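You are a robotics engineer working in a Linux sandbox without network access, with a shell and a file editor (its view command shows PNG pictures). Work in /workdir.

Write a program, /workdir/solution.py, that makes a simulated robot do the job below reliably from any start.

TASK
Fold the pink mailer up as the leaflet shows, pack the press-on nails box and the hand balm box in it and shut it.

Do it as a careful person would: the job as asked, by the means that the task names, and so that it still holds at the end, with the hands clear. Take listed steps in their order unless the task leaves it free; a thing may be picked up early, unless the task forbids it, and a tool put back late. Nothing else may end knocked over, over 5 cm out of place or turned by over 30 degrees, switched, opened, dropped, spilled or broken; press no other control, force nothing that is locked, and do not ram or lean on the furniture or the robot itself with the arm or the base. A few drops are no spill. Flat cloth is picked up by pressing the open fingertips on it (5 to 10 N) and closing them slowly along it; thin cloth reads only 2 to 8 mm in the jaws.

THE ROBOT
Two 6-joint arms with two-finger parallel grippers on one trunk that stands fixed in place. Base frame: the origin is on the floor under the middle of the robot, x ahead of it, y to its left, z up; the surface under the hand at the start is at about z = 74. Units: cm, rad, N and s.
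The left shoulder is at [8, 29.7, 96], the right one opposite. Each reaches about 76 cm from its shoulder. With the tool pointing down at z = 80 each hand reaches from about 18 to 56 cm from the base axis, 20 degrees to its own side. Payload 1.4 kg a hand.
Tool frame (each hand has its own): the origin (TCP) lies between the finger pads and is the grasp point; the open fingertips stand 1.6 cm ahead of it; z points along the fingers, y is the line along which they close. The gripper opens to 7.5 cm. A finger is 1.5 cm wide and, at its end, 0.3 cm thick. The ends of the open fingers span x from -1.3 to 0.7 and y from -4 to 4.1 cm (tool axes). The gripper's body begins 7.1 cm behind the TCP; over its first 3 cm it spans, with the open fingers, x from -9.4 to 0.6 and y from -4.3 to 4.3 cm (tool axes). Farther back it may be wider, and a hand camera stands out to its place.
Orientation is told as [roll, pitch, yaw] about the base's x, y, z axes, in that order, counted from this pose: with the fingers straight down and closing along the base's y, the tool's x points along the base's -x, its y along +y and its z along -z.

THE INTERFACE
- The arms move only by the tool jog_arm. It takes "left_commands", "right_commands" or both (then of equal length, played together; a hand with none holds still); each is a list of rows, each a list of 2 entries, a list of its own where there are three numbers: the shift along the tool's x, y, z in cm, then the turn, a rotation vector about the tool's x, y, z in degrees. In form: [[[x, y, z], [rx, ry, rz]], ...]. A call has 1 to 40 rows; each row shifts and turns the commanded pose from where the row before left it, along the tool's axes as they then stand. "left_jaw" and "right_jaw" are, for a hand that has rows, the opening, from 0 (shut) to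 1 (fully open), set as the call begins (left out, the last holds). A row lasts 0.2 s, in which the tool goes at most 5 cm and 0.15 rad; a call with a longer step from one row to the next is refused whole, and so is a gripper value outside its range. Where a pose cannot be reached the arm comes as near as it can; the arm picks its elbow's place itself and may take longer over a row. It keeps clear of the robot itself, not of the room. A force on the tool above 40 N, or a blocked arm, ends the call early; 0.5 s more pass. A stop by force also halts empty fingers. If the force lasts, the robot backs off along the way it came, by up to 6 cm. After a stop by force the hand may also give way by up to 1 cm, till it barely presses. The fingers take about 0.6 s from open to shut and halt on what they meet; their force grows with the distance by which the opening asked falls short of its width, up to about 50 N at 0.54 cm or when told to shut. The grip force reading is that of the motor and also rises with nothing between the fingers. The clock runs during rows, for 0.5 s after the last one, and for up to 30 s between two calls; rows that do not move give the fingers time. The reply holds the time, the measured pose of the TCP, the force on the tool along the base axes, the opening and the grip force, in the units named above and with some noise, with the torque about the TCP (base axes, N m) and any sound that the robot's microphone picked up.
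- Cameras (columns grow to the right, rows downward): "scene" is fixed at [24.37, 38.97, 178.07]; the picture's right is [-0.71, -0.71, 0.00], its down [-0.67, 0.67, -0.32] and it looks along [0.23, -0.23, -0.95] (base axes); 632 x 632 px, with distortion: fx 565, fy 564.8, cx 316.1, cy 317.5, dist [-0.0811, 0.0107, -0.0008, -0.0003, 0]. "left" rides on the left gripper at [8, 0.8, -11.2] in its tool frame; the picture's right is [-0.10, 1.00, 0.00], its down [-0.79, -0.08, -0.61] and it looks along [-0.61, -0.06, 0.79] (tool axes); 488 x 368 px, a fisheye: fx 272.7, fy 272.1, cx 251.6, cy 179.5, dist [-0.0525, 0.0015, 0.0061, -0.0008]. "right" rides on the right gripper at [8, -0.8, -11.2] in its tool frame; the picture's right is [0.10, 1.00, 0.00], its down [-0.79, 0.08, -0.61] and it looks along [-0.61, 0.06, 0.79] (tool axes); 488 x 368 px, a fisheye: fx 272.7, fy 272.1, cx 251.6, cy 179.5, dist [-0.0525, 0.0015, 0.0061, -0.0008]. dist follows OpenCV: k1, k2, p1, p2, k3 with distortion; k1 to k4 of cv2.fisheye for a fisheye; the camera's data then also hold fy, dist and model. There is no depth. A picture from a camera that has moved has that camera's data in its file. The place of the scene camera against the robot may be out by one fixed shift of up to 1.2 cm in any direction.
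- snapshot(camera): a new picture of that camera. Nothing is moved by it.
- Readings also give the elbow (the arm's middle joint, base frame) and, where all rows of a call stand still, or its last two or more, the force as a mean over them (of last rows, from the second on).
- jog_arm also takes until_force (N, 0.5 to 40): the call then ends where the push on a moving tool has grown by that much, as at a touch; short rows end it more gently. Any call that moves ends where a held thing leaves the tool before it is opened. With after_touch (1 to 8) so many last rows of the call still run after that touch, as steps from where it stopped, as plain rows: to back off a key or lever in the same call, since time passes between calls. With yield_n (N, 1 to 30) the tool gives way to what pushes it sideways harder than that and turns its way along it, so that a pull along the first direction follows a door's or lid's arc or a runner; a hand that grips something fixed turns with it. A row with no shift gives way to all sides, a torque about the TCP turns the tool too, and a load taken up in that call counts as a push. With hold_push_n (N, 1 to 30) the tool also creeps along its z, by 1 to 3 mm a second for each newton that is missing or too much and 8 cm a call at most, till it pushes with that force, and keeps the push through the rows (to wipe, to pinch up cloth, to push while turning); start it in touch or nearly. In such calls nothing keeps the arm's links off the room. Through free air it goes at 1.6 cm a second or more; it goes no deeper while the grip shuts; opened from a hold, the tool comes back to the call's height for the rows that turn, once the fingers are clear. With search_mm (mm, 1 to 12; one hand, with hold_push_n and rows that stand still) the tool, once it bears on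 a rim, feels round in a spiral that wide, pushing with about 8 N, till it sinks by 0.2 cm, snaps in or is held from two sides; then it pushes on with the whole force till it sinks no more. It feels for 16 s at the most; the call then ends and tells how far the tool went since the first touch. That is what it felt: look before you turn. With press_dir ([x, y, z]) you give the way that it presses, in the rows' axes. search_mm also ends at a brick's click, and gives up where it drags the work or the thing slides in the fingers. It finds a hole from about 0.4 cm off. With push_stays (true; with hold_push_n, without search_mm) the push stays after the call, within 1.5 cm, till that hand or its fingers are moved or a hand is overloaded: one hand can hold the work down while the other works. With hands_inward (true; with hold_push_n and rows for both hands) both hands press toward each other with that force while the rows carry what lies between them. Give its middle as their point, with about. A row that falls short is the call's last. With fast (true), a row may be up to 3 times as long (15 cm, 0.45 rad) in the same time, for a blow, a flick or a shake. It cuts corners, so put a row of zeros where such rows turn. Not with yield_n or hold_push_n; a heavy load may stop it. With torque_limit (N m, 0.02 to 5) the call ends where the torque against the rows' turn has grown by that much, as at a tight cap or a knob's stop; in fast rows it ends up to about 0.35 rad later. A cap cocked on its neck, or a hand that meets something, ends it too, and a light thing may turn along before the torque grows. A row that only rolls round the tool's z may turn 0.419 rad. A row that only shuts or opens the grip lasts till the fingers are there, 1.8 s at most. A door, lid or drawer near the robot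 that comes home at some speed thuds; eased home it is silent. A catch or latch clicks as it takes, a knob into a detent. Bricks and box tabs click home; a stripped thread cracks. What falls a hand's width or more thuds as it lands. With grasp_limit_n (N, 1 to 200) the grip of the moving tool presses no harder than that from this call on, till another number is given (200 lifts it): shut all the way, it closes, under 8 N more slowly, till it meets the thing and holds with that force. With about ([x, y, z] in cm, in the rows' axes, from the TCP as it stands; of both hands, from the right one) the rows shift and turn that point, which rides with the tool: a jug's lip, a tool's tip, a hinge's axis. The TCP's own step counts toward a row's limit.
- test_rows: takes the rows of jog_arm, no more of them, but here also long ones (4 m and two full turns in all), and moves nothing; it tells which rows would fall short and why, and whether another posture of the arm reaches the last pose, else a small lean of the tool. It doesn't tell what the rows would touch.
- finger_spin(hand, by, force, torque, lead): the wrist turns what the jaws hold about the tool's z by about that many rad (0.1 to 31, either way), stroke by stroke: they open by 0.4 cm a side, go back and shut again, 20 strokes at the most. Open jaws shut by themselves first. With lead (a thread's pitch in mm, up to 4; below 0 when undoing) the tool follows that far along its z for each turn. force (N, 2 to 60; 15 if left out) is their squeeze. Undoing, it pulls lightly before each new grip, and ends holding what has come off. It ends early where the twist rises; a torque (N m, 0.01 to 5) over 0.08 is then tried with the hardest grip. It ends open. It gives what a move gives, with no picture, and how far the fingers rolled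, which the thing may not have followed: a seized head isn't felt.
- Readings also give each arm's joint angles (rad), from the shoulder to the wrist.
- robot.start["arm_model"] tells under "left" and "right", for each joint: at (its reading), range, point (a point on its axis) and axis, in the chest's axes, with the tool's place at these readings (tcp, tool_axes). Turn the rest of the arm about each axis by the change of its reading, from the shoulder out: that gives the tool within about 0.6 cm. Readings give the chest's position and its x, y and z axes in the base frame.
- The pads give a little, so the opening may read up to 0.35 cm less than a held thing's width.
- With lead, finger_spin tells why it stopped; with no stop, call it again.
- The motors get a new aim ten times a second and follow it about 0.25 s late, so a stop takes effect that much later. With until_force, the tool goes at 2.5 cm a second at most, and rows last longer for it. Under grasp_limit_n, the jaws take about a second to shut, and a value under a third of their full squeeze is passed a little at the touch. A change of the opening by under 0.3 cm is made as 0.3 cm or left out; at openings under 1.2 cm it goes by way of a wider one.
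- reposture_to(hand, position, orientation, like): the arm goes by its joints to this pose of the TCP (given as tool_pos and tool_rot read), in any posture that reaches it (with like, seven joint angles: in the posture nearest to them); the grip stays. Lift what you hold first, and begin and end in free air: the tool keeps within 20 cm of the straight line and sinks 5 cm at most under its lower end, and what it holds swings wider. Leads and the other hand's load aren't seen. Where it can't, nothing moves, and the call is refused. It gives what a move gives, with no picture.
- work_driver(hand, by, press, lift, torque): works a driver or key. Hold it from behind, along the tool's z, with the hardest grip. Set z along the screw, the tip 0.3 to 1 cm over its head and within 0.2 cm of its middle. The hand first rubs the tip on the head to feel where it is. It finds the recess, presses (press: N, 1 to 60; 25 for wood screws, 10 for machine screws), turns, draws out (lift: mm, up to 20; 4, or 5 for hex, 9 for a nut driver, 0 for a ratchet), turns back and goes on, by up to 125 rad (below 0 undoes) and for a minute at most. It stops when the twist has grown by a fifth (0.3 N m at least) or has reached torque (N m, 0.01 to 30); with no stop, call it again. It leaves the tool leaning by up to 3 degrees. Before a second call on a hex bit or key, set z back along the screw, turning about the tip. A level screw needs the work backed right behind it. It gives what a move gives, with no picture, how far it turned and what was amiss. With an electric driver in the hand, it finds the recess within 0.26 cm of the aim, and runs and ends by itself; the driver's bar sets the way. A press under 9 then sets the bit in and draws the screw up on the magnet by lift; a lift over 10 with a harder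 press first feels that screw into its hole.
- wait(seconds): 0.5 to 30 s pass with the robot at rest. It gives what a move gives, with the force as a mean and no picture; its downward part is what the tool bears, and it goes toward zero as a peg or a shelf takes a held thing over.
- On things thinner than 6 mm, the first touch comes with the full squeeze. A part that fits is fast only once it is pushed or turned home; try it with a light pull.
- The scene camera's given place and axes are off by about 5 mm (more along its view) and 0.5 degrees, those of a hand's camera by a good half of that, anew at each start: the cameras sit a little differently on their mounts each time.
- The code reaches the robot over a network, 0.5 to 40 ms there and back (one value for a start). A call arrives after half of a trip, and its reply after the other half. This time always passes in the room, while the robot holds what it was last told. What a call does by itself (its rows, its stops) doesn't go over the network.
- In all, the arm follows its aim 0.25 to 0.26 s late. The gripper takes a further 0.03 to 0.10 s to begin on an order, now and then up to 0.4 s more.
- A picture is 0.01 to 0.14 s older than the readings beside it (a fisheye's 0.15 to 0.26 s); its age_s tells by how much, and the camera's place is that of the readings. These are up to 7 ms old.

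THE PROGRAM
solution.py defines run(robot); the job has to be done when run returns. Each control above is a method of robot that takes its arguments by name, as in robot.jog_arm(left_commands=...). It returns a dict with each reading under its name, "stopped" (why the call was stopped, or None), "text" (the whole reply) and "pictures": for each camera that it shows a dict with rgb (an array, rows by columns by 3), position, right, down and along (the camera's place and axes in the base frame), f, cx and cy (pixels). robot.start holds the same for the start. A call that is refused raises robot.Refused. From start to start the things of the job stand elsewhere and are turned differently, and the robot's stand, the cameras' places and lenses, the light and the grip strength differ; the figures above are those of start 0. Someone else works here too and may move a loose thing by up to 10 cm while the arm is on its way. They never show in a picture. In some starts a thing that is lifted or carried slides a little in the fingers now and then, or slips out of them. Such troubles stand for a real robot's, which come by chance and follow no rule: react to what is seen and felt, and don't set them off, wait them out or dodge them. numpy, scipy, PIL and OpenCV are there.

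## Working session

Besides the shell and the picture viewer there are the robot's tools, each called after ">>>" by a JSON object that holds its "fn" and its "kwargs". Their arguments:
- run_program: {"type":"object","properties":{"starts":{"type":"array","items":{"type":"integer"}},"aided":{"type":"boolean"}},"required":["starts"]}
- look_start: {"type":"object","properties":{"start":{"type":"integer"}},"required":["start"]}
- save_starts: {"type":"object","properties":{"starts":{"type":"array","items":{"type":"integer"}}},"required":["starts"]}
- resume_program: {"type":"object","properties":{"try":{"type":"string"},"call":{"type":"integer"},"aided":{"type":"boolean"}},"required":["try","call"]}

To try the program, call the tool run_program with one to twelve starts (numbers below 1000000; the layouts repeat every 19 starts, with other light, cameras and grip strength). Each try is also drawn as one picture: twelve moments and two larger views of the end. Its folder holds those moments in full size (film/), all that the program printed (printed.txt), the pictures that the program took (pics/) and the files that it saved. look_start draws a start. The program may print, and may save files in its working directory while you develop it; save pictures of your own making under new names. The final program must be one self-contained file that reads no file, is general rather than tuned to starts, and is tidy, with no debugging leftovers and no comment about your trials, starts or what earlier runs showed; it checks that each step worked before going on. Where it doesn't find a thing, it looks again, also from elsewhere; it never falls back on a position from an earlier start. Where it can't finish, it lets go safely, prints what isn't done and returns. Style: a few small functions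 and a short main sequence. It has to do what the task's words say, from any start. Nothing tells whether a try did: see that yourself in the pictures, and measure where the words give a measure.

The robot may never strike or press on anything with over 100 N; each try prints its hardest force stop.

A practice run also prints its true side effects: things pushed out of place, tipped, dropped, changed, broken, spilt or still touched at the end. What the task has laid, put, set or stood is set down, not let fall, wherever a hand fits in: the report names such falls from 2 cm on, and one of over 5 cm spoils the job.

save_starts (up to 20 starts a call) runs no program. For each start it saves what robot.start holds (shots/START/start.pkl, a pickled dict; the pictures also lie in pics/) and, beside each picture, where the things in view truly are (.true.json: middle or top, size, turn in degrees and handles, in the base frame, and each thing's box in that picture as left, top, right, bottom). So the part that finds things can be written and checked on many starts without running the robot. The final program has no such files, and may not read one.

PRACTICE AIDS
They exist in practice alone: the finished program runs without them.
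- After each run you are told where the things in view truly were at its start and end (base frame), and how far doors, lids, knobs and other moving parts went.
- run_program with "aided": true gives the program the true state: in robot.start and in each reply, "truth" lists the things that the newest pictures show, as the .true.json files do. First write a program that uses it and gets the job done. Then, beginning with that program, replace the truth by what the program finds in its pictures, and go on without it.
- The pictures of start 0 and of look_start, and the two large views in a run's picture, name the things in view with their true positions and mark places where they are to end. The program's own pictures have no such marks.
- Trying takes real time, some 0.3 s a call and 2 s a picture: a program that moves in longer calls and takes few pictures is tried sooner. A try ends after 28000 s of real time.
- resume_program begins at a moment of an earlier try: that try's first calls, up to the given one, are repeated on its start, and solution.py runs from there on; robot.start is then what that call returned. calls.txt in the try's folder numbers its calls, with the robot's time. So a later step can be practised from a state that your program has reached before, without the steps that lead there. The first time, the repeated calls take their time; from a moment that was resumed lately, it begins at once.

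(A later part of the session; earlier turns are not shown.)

```bash
cd /workdir && ls && ls dev && cat mk.sh 2>/dev/null; cat dev/mk.sh 2>/dev/null
```

```text
dev
pics
runs
shots
solution.py
start0
v
L.py
L0.py
S.py
aid.py
aid0.py
dv.py
e5.py
e6.py
mk.sh
old
p1_geo.py
p2_rig.py
p3_model.py
p4_see.py
p5_eyes.py
p6_job.py
robot_dev.py
sheet.py
t.py
t2.py
t3.py
t4.py
t5.py
t6.py
#!/bin/bash
# usage: mk.sh eN.py  -> solution.py = parts + aid + experiment ; L.py = parts + aid
cd /workdir/dev; cat p[0-9]*.py aid.py > L.py; cat L.py $@ > ../solution.py; cp ../solution.py S.py
```

```bash
cd /workdir/dev && cat p1_geo.py p2_rig.py
```

```text
import cv2
import numpy as np
from numpy.linalg import inv, norm
from scipy.ndimage import map_coordinates
from scipy.optimize import least_squares
from scipy.spatial.transform import Rotation

# ---------------------------------------------------------------- geometry

TABLE = 74.0
X, Y, Z = np.eye(3)
DOWN = np.diag([-1.0, 1.0, -1.0])


def unit(v):
    return np.asarray(v, float) / norm(v)


def cos(degrees):
    return np.cos(np.radians(degrees))


def sin(degrees):
    return np.sin(np.radians(degrees))


def turn(axis, degrees=1.0):
    return cv2.Rodrigues(np.radians(np.asarray(axis, float) * degrees))[0]


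def turn_vector(R):
    return Rotation.from_matrix(R).as_rotvec(degrees=True)


def pose(R=np.eye(3), p=(0, 0, 0)):
    T = np.eye(4)
    T[:3, :3], T[:3, 3] = R, p
    return T


def flat_pose(x, y, yaw, z=TABLE):
    return pose(turn(Z, yaw), (x, y, z))


def apply(T, points):
    return np.asarray(points, float) @ T[:3, :3].T + T[:3, 3]


def between(A, B, t):
    return pose(A[:3, :3] @ turn(turn_vector(A[:3, :3].T @ B[:3, :3]), t), A[:3, 3] * (1 - t) + B[:3, 3] * t)


def aim(fingers, camera_side):
    """Tool axes with the fingers along one direction and the camera toward another."""
    z = unit(fingers)
    y = unit(np.cross(z, camera_side))
    return np.array([np.cross(y, z), y, z]).T


# ---------------------------------------------------------------- arms

HANDS = ("left", "right")
SIDE = {"left": -1, "right": 1}
OTHER = {"left": "right", "right": "left"}
JOINT_LOW = np.degrees([-2.5, -1.536, 0.44, -1.536, 0.035, -2.059])
JOINT_HIGH = np.degrees([2.5, 2.059, 3.054, 1.536, 3.107, 2.059])
JOINT_LAG = np.array([0.25, 0.8, 0.6, 0.3, 0.28, 0.35])
JOINT_SAG = np.array([0, 0, 0.2, 0, 0, 0])
JOINT_STIFFNESS = np.array([80, 80, 80, 10, 10, 10])
UPPER_ARM, FOREARM, FOREARM_BEND = 26.4, np.hypot(24.5, 6.0), np.arctan2(6.0, 24.5)
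WRIST_TO_TCP = np.array([4.4, 0, 16.63])
FLANGE = turn(Y, 90)
TIP = 1.6 * Z
OPEN = 7.5


def shoulder(hand):
    return np.array([6, -30 * SIDE[hand], 96.0])


def forward(hand, q):
    s = SIDE[hand]
    R1 = turn(Z, s * q[0])
    R3 = R1 @ turn(Y, q[1] + q[2] - 90)
    R4 = R3 @ turn(Y, q[3])
    wrist = R1 @ [2 + UPPER_ARM * sin(q[1]), 0, UPPER_ARM * cos(q[1])] + R3 @ [24.5, 0, 6] + R4 @ [7.4, 0, 0]
    R = R4 @ turn(Z, s * (90 - q[4])) @ turn(X, s * q[5]) @ FLANGE
    return pose(R, shoulder(hand) + wrist + R @ WRIST_TO_TCP)


def inverse(hand, T):
    s = SIDE[hand]
    wrist = apply(T, -WRIST_TO_TCP) - shoulder(hand)
    yaw = np.arctan2(wrist[1], wrist[0])
    R = turn(Z, -np.degrees(yaw)) @ T[:3, :3] @ FLANGE.T
    pitch = np.arctan2(-R[0, 0], -R[2, 0]) + np.pi / 2
    swing, roll = np.arcsin(R[1, 0]), np.arctan2(-R[1, 2], R[1, 1])
    r, z = np.hypot(wrist[0], wrist[1]) - 2 - 7.4 * np.cos(pitch), wrist[2] + 7.4 * np.sin(pitch)
    elbow = np.arccos(np.clip((r * r + z * z - UPPER_ARM ** 2 - FOREARM ** 2) / (2 * UPPER_ARM * FOREARM), -1, 1))
    lift = np.arctan2(r, z) - np.arctan2(FOREARM * np.sin(elbow), UPPER_ARM + FOREARM * np.cos(elbow))
    elbow += FOREARM_BEND
    return np.degrees([s * yaw, lift, elbow, pitch + np.pi / 2 - lift - elbow, np.pi / 2 - s * swing, s * roll])


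def joint_room(hand, T):
    """Degrees left to the nearest joint limit; below zero the pose is out of reach."""
    q = inverse(hand, T)
    return min((q - JOINT_LOW).min(), (JOINT_HIGH - q).min())


def pushing(hand, T, force):
    """The pose to aim at so that the soft arm, held up at T, pushes there with this force (N)."""
    q = inverse(hand, T)
    levers = [(apply(forward(hand, q + dq), TIP) - apply(forward(hand, q - dq), TIP)) / np.radians(200) for dq in np.eye(6)]
    return forward(hand, q + np.degrees(np.dot(levers, force) / JOINT_STIFFNESS))


class Trouble(Exception):
    """A step cannot be finished."""


class Arms:
    """Moves both hands along true poses, making up for joint friction and joint offsets."""

    def __init__(self, robot):
        self.robot, self.reply = robot, robot.start
        self.offset = {h: np.zeros(6) for h in HANDS}
        self.drive = {h: np.zeros(6) for h in HANDS}
        self.sent = {h: self.read_pose(h) for h in HANDS}
        self.goal = dict(self.sent)
        self.heard = ""

    def read_pose(self, hand):
        R = Rotation.from_euler("xyz", self.reply[hand + "_tool_rot"]).as_matrix() @ DOWN
        return pose(R, self.reply[hand + "_tool_pos"])

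    def where(self, hand):
        return forward(hand, inverse(hand, self.read_pose(hand)) + self.offset[hand])

    def opening(self, hand):
        return self.reply[hand + "_gripper_width"]

    def set_offsets(self, offsets):
        for hand, offset in offsets.items():
            self.goal[hand] = forward(hand, inverse(hand, self.goal[hand]) + offset - self.offset[hand])
            self.offset[hand] = offset

    def take(self, reply):
        self.reply = reply
        self.heard += reply["text"]

    def wait(self, seconds):
        self.take(self.robot.wait(seconds=seconds))

    def reposture(self, hand, T):
        rpy = Rotation.from_matrix(T[:3, :3] @ DOWN).as_euler("xyz")
        self.take(self.robot.reposture_to(hand=hand, position=T[:3, 3].tolist(), orientation=rpy.tolist()))
        self.sent[hand] = self.goal[hand] = T

    def command(self, hand, T):
        """The pose to ask for so that the hand, coming from its last goal, stops at T."""
        q = inverse(hand, T)
        self.drive[hand] = np.clip(self.drive[hand] + (q - inverse(hand, self.goal[hand])) / 0.3, -1, 1)
        self.goal[hand] = T
        return forward(hand, q - self.offset[hand] + JOINT_LAG * self.drive[hand] - JOINT_SAG)

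    def row(self, hand, T):
        T = self.command(hand, T)
        step = inv(self.sent[hand]) @ T
        share = min(1, 4.9 / (norm(step[:3, 3]) + 1e-9), 8.5 / (norm(turn_vector(step[:3, :3])) + 1e-9))
        step = between(np.eye(4), step, share)
        self.sent[hand] = self.sent[hand] @ step
        return [step[:3, 3].tolist(), turn_vector(step[:3, :3]).tolist()]

    def move(self, paths, speed=18.0, jaws=None, hold=0, **options):
        """Run each hand through its list of poses (cm/s); jaws gives openings in cm. False if cut short."""
        points = {}
        for hand, path in paths.items():
            points[hand] = []
            for A, B in zip([self.goal[hand]] + path, path or [self.goal[hand]]):
                step = inv(A) @ B
                n = int(max(norm(step[:3, 3]) * 5 / speed, norm(turn_vector(step[:3, :3])) / 7.5)) + 1
                points[hand] += [between(A, B, (k + 1) / n) for k in range(n)]
        count = max(map(len, points.values())) + hold
        options.update({h + "_jaw": width / 7.5 for h, width in (jaws or {}).items()})
        for first in range(0, count, 40):
            rows = {h + "_commands": [self.row(h, p[min(k, len(p) - 1)]) for k in range(first, min(first + 40, count))]
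                    for h, p in points.items()}
            self.take(self.robot.jog_arm(**rows, **options))
            if self.reply["stopped"] or "out of reach" in self.reply["text"]:
                for hand in HANDS if self.reply["stopped"] else paths:
                    self.sent[hand], self.goal[hand] = self.read_pose(hand), self.where(hand)
                return False
        return True
```

```bash
cd /workdir/dev && cat p3_model.py p4_see.py
```

```text
# ---------------------------------------------------------------- the mailer's die cut
# Mailer axes: x to its right, y toward its lid, z up; the origin is under the middle of its floor.

CARD = 0.3
HALF_LENGTH, HALF_DEPTH, HEIGHT = 9.32, 5.65, 5.81
EAR_HINGE, EAR_LENGTH = 8.98, 5.17
RIM, INNER = 0.67, 5.6
WING_HINGE, LID, TUCK = 8.2, 11.0, 5.1
EAR_OUTLINE = [(0.35, 0), (0.35, 4.77), (0.75, EAR_LENGTH), (4.18, EAR_LENGTH), (5.47, 2.62), (5.62, 0)]
WING_OUTLINE = [(0.26, 0), (0.7, 1.3), (1.5, 2.4), (2.55, 3.3), (5, 4.8), (8.65, 4.8), (10.34, 0)]


def die_cut():
    """Each panel's parent, hinge frame in that parent, and outline (along the hinge, away from it)."""
    def mirrored(*half):
        return np.vstack([half, np.array(half)[::-1] * [-1, 1]])

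    def strip(half, depth):
        return mirrored((half, 0), (half, depth))

    def end_flap(parent, end, hinge, outline):
        return parent, flat_pose(end * hinge, 0, -90 * end, 0), np.array(outline) * [-end, 1]

    panels = {"floor": (None, flat_pose(0, 0, 0, CARD / 2), strip(HALF_LENGTH, 2 * HALF_DEPTH) - [0, HALF_DEPTH]),
              "front": ("floor", flat_pose(0, -HALF_DEPTH, 180, 0), strip(EAR_HINGE, 5.75)),
              "back": ("floor", flat_pose(0, HALF_DEPTH, 0, 0), strip(EAR_HINGE, HEIGHT)),
              "lid": ("back", flat_pose(0, HEIGHT, 0, 0), strip(WING_HINGE, LID)),
              "tuck": ("lid", flat_pose(0, LID, 0, 0), mirrored((7.7, 0), (7.7, 3.2), (7.1, 4.5), (5.8, TUCK)))}
    for side, s in SIDE.items():
        panels[side + " outer"] = "floor", flat_pose(s * HALF_LENGTH, 0, -90 * s, 0), strip(5.82, HEIGHT)
        panels[side + " rim"] = side + " outer", flat_pose(0, HEIGHT, 0, 0), strip(5.38, RIM)
        panels[side + " inner"] = side + " rim", flat_pose(0, RIM, 0, 0), mirrored((5.38, 0), (5.15, INNER))
        panels[side + " front ear"] = end_flap("front", -s, EAR_HINGE, EAR_OUTLINE)
        panels[side + " back ear"] = end_flap("back", s, EAR_HINGE, EAR_OUTLINE)
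        panels[side + " wing"] = end_flap("lid", s, WING_HINGE, WING_OUTLINE)
    return panels


PANELS = die_cut()
FLAT = dict.fromkeys(PANELS, 0.0)
PLACE = ("x", "y", "yaw")


def mailer_frame(shape):
    return flat_pose(*(shape[k] for k in PLACE))


def changed(shape, keys, amounts):
    return {**shape, **{k: shape[k] + a for k, a in zip(keys, amounts)}}


def panel_frames(shape):
    """Where each panel is, for a shape: the mailer's x, y and yaw and the angle of each fold."""
    frames = {None: mailer_frame(shape)}
    for name, (parent, hinge, _) in PANELS.items():
        frames[name] = frames[parent] @ hinge @ pose(turn(X, shape[name]))
    return frames


def along_outline(outline):
    corners = np.c_[outline, np.zeros(len(outline))]
    return np.vstack([np.linspace(a, b, int(norm(b - a) / 0.6) + 1, endpoint=False)
                      for a, b in zip(corners, np.roll(corners, -1, 0))])


EDGES = {name: along_outline(panel[2]) for name, panel in PANELS.items()}


def mailer_faces(shape, eye):
    """Points round the face of each panel that is turned toward the eye."""
    frames = panel_frames(shape)
    return [apply(frames[n], e + Z * CARD / 2 * np.sign((eye - frames[n][:3, 3]) @ frames[n][:3, 2])) for n, e in EDGES.items()]


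# ---------------------------------------------------------------- pictures

COLOURS = {"grey": (0.03, -0.05), "wood": (0.16, -0.29), "pink": (0.3, -0.01), "red": (0.9, 0.05),
           "purple": (0.25, 0.3), "green": (-0.25, -0.18), "teal": (-0.45, 0.05), "blue": (-0.3, 0.4)}
CELL = 0.4
GRID = np.stack(np.meshgrid(np.arange(-10, 100, CELL), np.arange(-70, 80, CELL), 0), -1)[:, :, 0]


def cells(points):
    return (np.asarray(points)[..., :2] - GRID[0, 0, :2]) / CELL


def best_match(evidence, outlines_at, yaws):
    """Slide and turn a figure over a map of evidence. Returns the share of it that is borne out, its x, y and yaw."""
    found = []
    for yaw in yaws:
        outlines = [outline[:, :2] / CELL for outline in outlines_at(yaw)]
        low, high = np.vstack(outlines).min(0), np.vstack(outlines).max(0)
        figure = np.zeros((high - low + 2).astype(int)[::-1], np.float32)
        for outline in outlines:
            cv2.fillPoly(figure, [np.round(outline - low).astype(np.int32)], 1)
        _, score, _, corner = cv2.minMaxLoc(cv2.matchTemplate(evidence, figure / figure.sum(), cv2.TM_CCORR))
        found.append((score, *((corner - low) * CELL + GRID[0, 0, :2]), yaw))
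    return max(found)


def colour_masks(rgb):
    """Sort the pixels by hue (log red and log blue over green), allowing for the camera's colour cast."""
    level = np.log(cv2.GaussianBlur(rgb.astype(np.float32), (0, 0), 0.7) + 8)
    hue = level[..., [0, 2]] - level[..., [1]]
    lit, known = rgb.max(2) > 45, np.array(list(COLOURS.values()), np.float32)
    for _ in range(2):
        label = np.argmin([((hue - c) ** 2).sum(2) for c in known], 0)
        casts = [np.median(hue[lit & (label == k)] - known[k], 0) for k in range(3) if (lit & (label == k)).sum() > 2000]
        hue = hue - np.sum(casts, 0) / 3
    return {name: np.where(lit, label, 0) == k for k, name in enumerate(COLOURS)}


def opened(mask, size):
    return cv2.morphologyEx(mask.astype(np.uint8), cv2.MORPH_OPEN, np.ones((size, size), np.uint8)) > 0


def distance_to(mask):
    return cv2.distanceTransform((~mask).astype(np.uint8), cv2.DIST_L2, cv2.DIST_MASK_PRECISE)


def sample(image, pixels):
    return map_coordinates(image, [pixels[..., 1], pixels[..., 0]], output=float, order=1, mode="nearest")


def largest(mask):
    _, labels, stats, _ = cv2.connectedComponentsWithStats(mask.astype(np.uint8))
    return labels == 1 + np.argmax(np.r_[stats[1:, cv2.CC_STAT_AREA], 0])


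def camera_frame(picture):
    axes = np.array([picture[k] for k in ("right", "down", "along")]).T
    return pose(Rotation.from_matrix(axes).as_matrix(), picture["position"])


class View:
    """One picture, its colours and its camera."""

    def __init__(self, picture):
        self.picture = picture
        self.frame = camera_frame(picture)
        self.masks = colour_masks(picture["rgb"])

    def pixels(self, points, frame=None):
        p, k = self.picture, self.picture["dist"]
        x, y, z = np.moveaxis(apply(inv(self.frame if frame is None else frame), points), -1, 0)
        r = np.hypot(x, y) + 1e-9
        t = np.arctan2(r, z) if p["model"] == "fisheye" else r / z
        scale = t * np.polyval([*(k if p["model"] == "fisheye" else k[:2])[::-1], 1], np.minimum(t * t, 2.5)) / r
        return np.stack([x * scale * p["f"] + p["cx"], y * scale * p["fy"] + p["cy"]], -1)

    def from_above(self, image, z=TABLE):
        """The image laid out over the cells of GRID, as if all that it shows were at height z."""
        pixels = self.pixels(GRID + z * Z).astype(np.float32)
        return cv2.remap(image.astype(np.float32), pixels, None, cv2.INTER_LINEAR)

    def draw(self, faces, frame=None):
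        image = np.zeros(self.picture["rgb"].shape[:2], np.uint8)
        for face in faces:
            cv2.fillPoly(image, [np.round(self.pixels(face, frame) * 8).astype(np.int32)], 1, shift=3)
        return image > 0


class Outline:
    """The border of one colour in a view, as a signed distance, and where nothing hides that border."""

    def __init__(self, view, inside, outside):
        self.view, self.inside = view, opened(inside, 3)
        hidden = np.pad(opened(~self.inside & ~opened(outside, 3), 5)[1:-1, 1:-1], 1, constant_values=True)
        self.outside = ~self.inside & ~hidden
        self.distance = cv2.GaussianBlur(np.minimum(distance_to(self.inside), 99) - np.minimum(distance_to(self.outside), 99), (0, 0), 1)
        self.clear = distance_to(hidden)

    def visible_border(self, faces, frame):
        pixels = self.view.pixels(np.vstack(faces), frame)
        drawn = ~opened(~self.view.draw(faces, frame), 5)
        return (sample(distance_to(~drawn), pixels) < 2) & (sample(self.clear, pixels) > 3)

    def agreement(self, faces):
        drawn = self.view.draw(faces)
        return int((drawn & self.inside).sum()) - int((drawn & self.outside).sum())


def card_outline(view):
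    return Outline(view, view.masks["pink"], view.masks["wood"])


def fit(outlines, scene_of, spread):
    """Fit numbers (each zero, give or take its spread) so that scene_of(numbers), a list of (faces, camera frame),
    lies on the outlines. Returns the numbers and how far each border point still misses, in pixels."""
    def misses(numbers):
        return np.concatenate([sample(o.distance, o.view.pixels(np.vstack(faces)[pick], frame))
                               for o, pick, (faces, frame) in zip(outlines, picks, scene_of(numbers))])

    spread, z = np.asarray(spread, float), np.zeros(len(spread))
    for tolerance in (12, 6, 3, 1.5, 1.5):
        picks = [o.visible_border(*seen) for o, seen in zip(outlines, scene_of(z * spread))]
        z = least_squares(lambda z: np.r_[soften(misses(z * spread), tolerance), 3 * z], z, max_nfev=8).x
    return z * spread, np.abs(misses(z * spread))


def soften(misses, tolerance):
    return np.sign(misses) * tolerance * np.sqrt(np.log1p((misses / tolerance) ** 2))
```

```bash
cd /workdir/dev && cat p5_eyes.py p6_job.py aid.py e6.py dv.py
```

```text
def nudged(T, numbers):
    """T turned about its own origin by three numbers and shifted by three more."""
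    return pose(turn(numbers[:3]) @ T[:3, :3], T[:3, 3] + numbers[3:6])


def fingertip_shift(view, tool):
    """How far a hand's camera sits from its given place (tool axes), judged by the open fingertips."""
    tips, seen = np.array([[0.6, -3.98, 1.6], [0.6, 3.98, 1.6]]), []
    for x, y in view.pixels(apply(tool, tips)).astype(int):
        patch = cv2.GaussianBlur(view.picture["rgb"][y - 25:y + 35, x - 35:x + 35, 0], (0, 0), 0.8)
        patch = cv2.resize(patch, None, fx=4, fy=4, interpolation=cv2.INTER_CUBIC)
        rows, columns = np.nonzero(largest(opened(patch <= np.percentile(patch, [5, 60]) @ [0.6, 0.4], 9)))
        seen.append([x - 35 + (columns[rows < rows.min() + 8].mean() - 1.5) / 4, y - 25 + (rows.min() - 1.5) / 4])
    return least_squares(lambda shift: (view.pixels(apply(tool, tips - shift)) - seen).ravel(), np.zeros(3)).x


class Eyes:
    """The three cameras, with what has been learnt about their true places."""

    def __init__(self, robot, arms):
        self.robot, self.arms = robot, arms
        self.mount = {h: inv(arms.read_pose(h)) @ camera_frame(robot.start["pictures"][h]) for h in HANDS}
        self.shift = {h: np.zeros(3) for h in HANDS}
        self.scene_error = np.zeros(6)

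    def raw(self, camera):
        return View(self.robot.snapshot(camera=camera)["pictures"][camera])

    def look(self, camera):
        view = self.raw(camera)
        if camera == "scene":
            view.frame = nudged(view.frame, self.scene_error)
        else:
            q = inverse(camera, view.frame @ inv(self.mount[camera])) + self.arms.offset[camera]
            view.frame = forward(camera, q) @ pose(p=self.shift[camera]) @ self.mount[camera]
        return view

    def sightings(self, hand, views, shape):
        """For each usable view of the flat blank: the joint readings and the hand's true pose."""
        tools = [view.frame @ inv(self.mount[hand]) for view in views]
        self.shift[hand] = np.clip(np.median(list(map(fingertip_shift, views, tools)), 0), -0.7, 0.7)
        mount, found = pose(p=self.shift[hand]) @ self.mount[hand], []
        for view, tool in zip(views, tools):
            faces = mailer_faces(shape, view.frame[:3, 3])
            error, misses = fit([card_outline(view)], lambda e: [(faces, nudged(tool, e) @ mount)], [4, 4, 4, 1.5, 1.5, 1])
            if (misses < 1.5).sum() > max(80, 0.7 * len(misses)):
                found.append((inverse(hand, tool), nudged(tool, error)))
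        return found

    def calibrate(self, views, shape):
        """Learn the joint offsets and the scene camera's error from the flat blank. False if it was not seen well."""
        seen = {hand: self.sightings(hand, views[hand], shape) for hand in views}
        if any(len(seen[hand]) < len(views[hand]) for hand in views):
            return False

        def errors(numbers):
            moved = mailer_frame(changed(shape, PLACE, numbers[:3])) @ inv(mailer_frame(shape))
            parts = [numbers[:3]]
            for hand, offset in zip(seen, numbers[3:].reshape(-1, 6)):
                parts.append(offset / [0.7, 1.2, 1.5, 3, 1.5, 4])
                for q, tool in seen[hand]:
                    miss = inv(forward(hand, q + offset)) @ moved @ tool
                    parts += [turn_vector(miss[:3, :3]) / 0.3, miss[:3, 3] / 0.1]
            return np.concatenate(parts)

        numbers = least_squares(errors, np.zeros(3 + 6 * len(seen))).x
        self.arms.set_offsets(dict(zip(seen, numbers[3:].reshape(-1, 6))))
        shape.update(changed(shape, PLACE, numbers[:3]))
        view = self.raw("scene")
        faces = mailer_faces(shape, view.frame[:3, 3])
        self.scene_error = fit([card_outline(view)], lambda e: [(faces, nudged(view.frame, e))], [0.5] * 3 + [0.8] * 3)[0]
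        return True


# ---------------------------------------------------------------- the job

class Job:
    """The arms, the cameras and what is known about the mailer."""

    def __init__(self, robot):
        self.arms = Arms(robot)
        self.eyes = Eyes(robot, self.arms)
        self.shape = dict(FLAT)

    def tip(self, axes, point, side=0.0):
        """The hand's pose with a fingertip (side: its place along the tool's y) at a point, all in the mailer's axes."""
        return mailer_frame(self.shape) @ pose(axes, point - axes @ (TIP + side * Y))

    def push(self, hand, T, force):
        return pushing(hand, T, turn(Z, self.shape["yaw"]) @ force)

    def go(self, hand, path, jaw=None, **options):
        return self.arms.move({hand: path}, jaws={} if jaw is None else {hand: jaw}, **options)

    def track(self, cameras, folds=()):
        """Fit the mailer's place and some folds to new pictures. Returns the share of its border that fits."""
        outlines, keys = [card_outline(self.eyes.look(c)) for c in cameras], PLACE + tuple(folds)

        def scene_of(numbers):
            shape = changed(self.shape, keys, numbers)
            return [(mailer_faces(shape, o.view.frame[:3, 3]), o.view.frame) for o in outlines]

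        numbers, misses = fit(outlines, scene_of, [1, 1, 4] + [20] * len(folds))
        self.shape = changed(self.shape, keys, numbers)
        return (misses < 3).sum() / max(len(misses), 60)


def clear_view(job):
    for hand, s in SIDE.items():
        job.arms.reposture(hand, pose(turn(Z, -45 * s) @ DOWN, (22, -50 * s, 100)))


def find_blank(job, view):
    def outlines_at(yaw):
        return mailer_faces(dict(FLAT, x=0, y=0, yaw=yaw), 200 * Z)

    evidence = view.from_above(view.masks["pink"] * 1.0 - view.masks["wood"])
    score, *place = best_match(evidence, outlines_at, range(-270, 90, 4))
    shape = dict(FLAT, **dict(zip(PLACE, place)))
    numbers, _ = fit([card_outline(view)], lambda n: [(mailer_faces(changed(shape, PLACE, n), 200 * Z), view.frame)], [1, 1, 4])
    job.shape = changed(shape, PLACE, numbers)
    return score > 0.45


def work_spot(job, view):
    """The place for the blank that suits the arms best and leaves room round it."""
    def footprint(x, y, yaw):
        return cells(apply(flat_pose(x, y, yaw), points))

    blank = distance_to(view.draw(mailer_faces(job.shape, 200 * Z))) < 6
    taken = opened(view.from_above(~view.masks["wood"] & ~blank) > 0.5, 4) & (GRID[..., 0] > 25)
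    room = distance_to(taken) * CELL
    points = np.vstack(mailer_faces(dict(FLAT, x=0, y=0, yaw=0), 200 * Z) + [[(-31, 0, 0), (-31, 8, 0), (25, -2, 0), (25, 2, 0), (19, 9, 0), (19, 13, 0)]])
    spots = [(x, y, yaw) for x in range(32, 37) for y in range(4, 30) for yaw in range(-94, -73, 4)]
    return min(spots, key=lambda s: norm((np.array(s) - (35, 10, -86)) * (3, 1, 0.5)) + 30 * max(0, 2.2 - sample(room, footprint(*s)).min()))


def calibrate(job, hands):
    """Look at the flat blank from the kinds of pose in which the hands will work."""
    middle = flat_pose(np.clip(job.shape["x"], 32, 38), job.shape["y"], -90)
    views = {hand: [] for hand in hands}
    for lean, camera, point in (((-0.5, 0.1), (1, -0.4), (9, -3, 10)), ((-0.6, 0.1), (0, -1), (12, 5, 9)), ((-0.1, 0.35), (0, -1), (11, 1, 10))):
        flips = {hand: np.array([SIDE[hand], 1, 1]) for hand in hands}
        paths = {hand: [middle @ pose(aim(f * (*lean, -1), f * (*camera, 0)), f * point)] for hand, f in flips.items()}
        job.arms.move(paths, speed=24, jaws=dict.fromkeys(hands, OPEN), hold=1)
        for hand in hands:
            views[hand].append(job.eyes.raw(hand))
    return job.eyes.calibrate(views, job.shape)


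def drag_blank(job, spot):
    """Slide the blank to a spot under two pressed fingertips."""
    axes = turn(Z, -(job.shape["yaw"] + spot[2]) / 2) @ DOWN
    start, above = (job.tip(axes, [0, 4, w]) for w in (CARD, 4))
    shift = flat_pose(*spot) @ inv(mailer_frame(job.shape))
    way = unit((shift @ start - start)[:3, 3])
    job.go("left", [above], jaw=OPEN)
    job.go("left", [start, pushing("left", start, -4 * Z), pushing("left", start, 2 * way - 4 * Z), pushing("left", shift @ start, 2 * way - 4 * Z), shift @ start, shift @ above], speed=7)

import builtins, pickle, copy, sys, traceback
OUT = open("out.txt", "w") if "robot_dev" not in sys.modules else sys.stdout
def print(*a):
    builtins.print(*a, file=OUT, flush=True)
np.set_printoptions(precision=2, suppress=True, linewidth=200)
SHORT = {"front wall": "F", "back wall": "B", "right outer wall": "Ro", "left outer wall": "Lo", "right wall top": "Rt", "left wall top": "Lt",
         "right inner wall": "Ri", "left inner wall": "Li", "right front ear": "RF", "left front ear": "LF", "right back ear": "RB", "left back ear": "LB",
         "lid": "lid", "left lid wing": "Lw", "right lid wing": "Rw", "tuck flap": "T"}
def truth(r):
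    ang, M, info = {}, None, None
    for t in r.get("truth") or []:
        if t["name"] == "pink mailer":
            M = flat_pose(*t["centre"][:2], t["yaw"]); info = (t["centre"], t["yaw"], t["tilt"])
        elif "now" in t:
            ang[SHORT[t["name"][12:]]] = t["now"]
    return M, ang, info
class Spy:
    """Logs every call with its reply."""
    def __init__(self, robot):
        self._robot, self.log, self.start, self.Refused, self.arms, self.tag, self.extra = robot, [], robot.start, robot.Refused, None, "", None
    def __getattr__(self, name):
        def call(**kw):
            f = sys._getframe(1); names = []
            while f and f.f_code.co_name != "run":
                names.append(f.f_code.co_name); f = f.f_back
            r = getattr(self._robot, name)(**kw)
            a = self.arms
            st = copy.deepcopy({k: v for k, v in vars(a).items() if k not in ("robot", "reply", "heard")}) if a else None
            self.log.append(dict(tag=self.tag or ">".join([n for n in names[::-1] if n[0] != "<"][:3]), name=name, r=r, arms=st, extra=copy.deepcopy(self.extra()) if self.extra else None))
            if r.get("stopped") or "out of reach" in r.get("text", ""):
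                print("!! call", len(self.log), r.get("stopped"), [(k, r[k]) for k in r if "reach" in k])
            for k in r:
                if "sound" in k or "hear" in k: print("   sound at call", len(self.log), r[k])
            return r
        return call
    def save(self):
        pickle.dump(self.log, open("log.pkl", "wb"))
def begin(robot, run=None, n=0):
    spy = Spy(robot)
    if run:
        old = pickle.load(open(f"/workdir/runs/{run}/log.pkl", "rb"))[:n]
        spy.start = [e["r"] for e in old if "left_tool_pos" in e["r"]][-1]
        spy.log = [dict(e, r={k: v for k, v in e["r"].items() if k != "pictures"}) for e in old]
    spy.arms = g = Arms(spy)
    if run: vars(g).update(copy.deepcopy(old[-1]["arms"]))
    return g
def state(g, tag, cams=("scene",)):
    A = {}; M = I = None
    g.robot.tag = tag
    for c in cams:
        m, ang, info = truth(g.robot.snapshot(camera=c)); A.update(ang)
        if m is not None: M, I = m, info
    g.robot.tag = ""
    print("##", len(g.robot.log), f"t={g.reply['time_s']}", tag, I, " ".join(f"{k}={A[k]:.0f}" for k in SHORT.values() if k in A and abs(A[k]) > 0.6), "| -", ",".join(k for k in SHORT.values() if k not in A))
    return M, A
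def show(g, s, tag=""):
    M, C = g.where(s), g.goal[s]
    print("  ", len(g.robot.log), tag, s[0], "goal", C[:3, 3].round(1), "err", (M[:3, 3] - C[:3, 3]).round(2), "dq", (inverse(s, M) - inverse(s, C)).round(1), "F", g.reply[s + "_ft_force"], "w", g.opening(s))
def begin(robot, run=None, n=0):
    spy = Spy(robot)
    if run:
        old = pickle.load(open(f"/workdir/runs/{run}/log.pkl", "rb"))
        spy.start = pickle.load(open(f"/workdir/runs/{run}/start.pkl", "rb"))
    pickle.dump(spy.start, open("start.pkl", "wb"))
    job = Job(spy); spy.arms = job.arms
    spy.extra = lambda: ({k: v for k, v in vars(job).items() if k not in ("arms", "eyes")}, {k: v for k, v in vars(job.eyes).items() if k not in ("arms", "robot")})
    if run:
        spy.log = [dict(e, r={k: v for k, v in e["r"].items() if k != "pictures"}) for e in old[:n]]
        job.arms.reply = [e["r"] for e in old[:n] if "left_tool_pos" in e["r"]][-1]
        vars(job.arms).update(copy.deepcopy(old[n - 1]["arms"]))
        vars(job).update(old[n - 1]["extra"][0]); vars(job.eyes).update(old[n - 1]["extra"][1])
    return job
def mark(job, tag):
    """A point to resume from."""
    spy = job.arms.robot
    spy.log[-1]["extra"] = copy.deepcopy(spy.extra()); spy.log[-1]["arms"] = copy.deepcopy({k: v for k, v in vars(job.arms).items() if k not in ("robot", "reply", "heard")})
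    A = {}; I = None
    for e in spy.log[::-1]:
        if e["name"] != "snapshot":
            if A: break
            continue
        _, ang, info = truth(e["r"]); A = {**ang, **A}; I = I or info
    print("@@", len(spy.log), f"t={job.arms.reply['time_s']}", tag, "| est", " ".join(f"{k}={v:.1f}" for k, v in job.shape.items() if abs(v) > 0.01), "| true", I, " ".join(f"{k}={A[k]:.0f}" for k in SHORT.values() if k in A and abs(A[k]) > 0.6))

def run(robot):
    job = begin(robot); g = job.arms
    try:
        clear_view(job)
        view = job.eyes.look("scene")
        print(find_blank(job, view)); mark(job, "found")
        spot = work_spot(job, view); print("spot", spot)
        print(calibrate(job, ["left"])); mark(job, "cal"); print(g.offset, job.eyes.shift, job.eyes.scene_error)
        for _ in range(3):
            drag_blank(job, spot)
            job.shape.update(zip(PLACE, spot))
            print(job.track(("scene", "left"))); mark(job, "drag")
            if norm((np.array([job.shape[k] for k in PLACE]) - spot) * (1, 1, 0.3)) < 1: break
        job.go("left", [pose(p=6 * Z) @ g.goal["left"]])
        print(calibrate(job, HANDS)); mark(job, "cal"); print(g.offset, job.eyes.shift, job.eyes.scene_error)
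    finally:
        g.robot.save()
import robot_dev
from L import *
import glob, time, json
def load(run):
    d=sorted(glob.glob('/workdir/runs/*'))[run] if isinstance(run,int) else sorted(glob.glob(f'/workdir/runs/{run}*'))[0]
    return pickle.load(open(d+'/log.pkl','rb'))
NAME={"F":"front","B":"back","lid":"lid","T":"tuck"}
for c,s in (("L","left"),("R","right")):
    NAME.update({c+"o":s+" outer",c+"t":s+" rim",c+"i":s+" inner",c+"F":s+" front ear",c+"B":s+" back ear",c+"w":s+" wing"})
LONG={"pink mailer "+k:NAME[v] for k,v in SHORT.items()}
def true_shape(things_lists, shape=None):
    sh=dict(shape or FLAT); piv={}; c=None
    for T in things_lists:
        for t in T or []:
            if t['name']=='pink mailer': c=t; sh.update(x=t['centre'][0],y=t['centre'][1],yaw=t['yaw'])
            elif 'now' in t: sh[LONG[t['name']]]=t['now']; piv[LONG[t['name']]]=t
    if 'x' not in sh: return sh
    use=[n for n in piv if 'ear' not in n and 'wing' not in n]
    def res(p):
        f=panel_frames(dict(sh,x=p[0],y=p[1],yaw=p[2]))
        return np.concatenate([f[n][:2,3]-piv[n]['pivot'][:2] for n in use]+[[p[0]-sh['x'],p[1]-sh['y'],(p[2]-sh['yaw'])*0.1]])
    p=least_squares(res,[sh['x'],sh['y'],sh['yaw']]).x
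    return dict(sh,x=p[0],y=p[1],yaw=p[2])
def overlay(view,faces,frame=None,col=(255,0,0),im=None,k=1):
    if im is None: im=cv2.resize(view.picture['rgb'][:,:,::-1],None,fx=k,fy=k,interpolation=cv2.INTER_CUBIC)
    for f in faces: cv2.polylines(im,[np.round(((view.pixels(f,frame)+.5)*k-.5)*8).astype(np.int32)],True,col,1,cv2.LINE_AA,3)
    return im
def grid(ims,cols,path='/workdir/v/a.png'):
    ims=list(ims); h,w=ims[0].shape[:2]; ims=[cv2.resize(i,(w,h)) for i in ims]
    while len(ims)%cols: ims.append(ims[0]*0)
    cv2.imwrite(path,np.vstack([np.hstack(ims[i:i+cols]) for i in range(0,len(ims),cols)]))
def nudge(p): return pose(turn(p[:3]),p[3:6])
def rpose(r,h): return pose(Rotation.from_euler("xyz", r[h + "_tool_rot"]).as_matrix() @ DOWN, r[h + "_tool_pos"])
```

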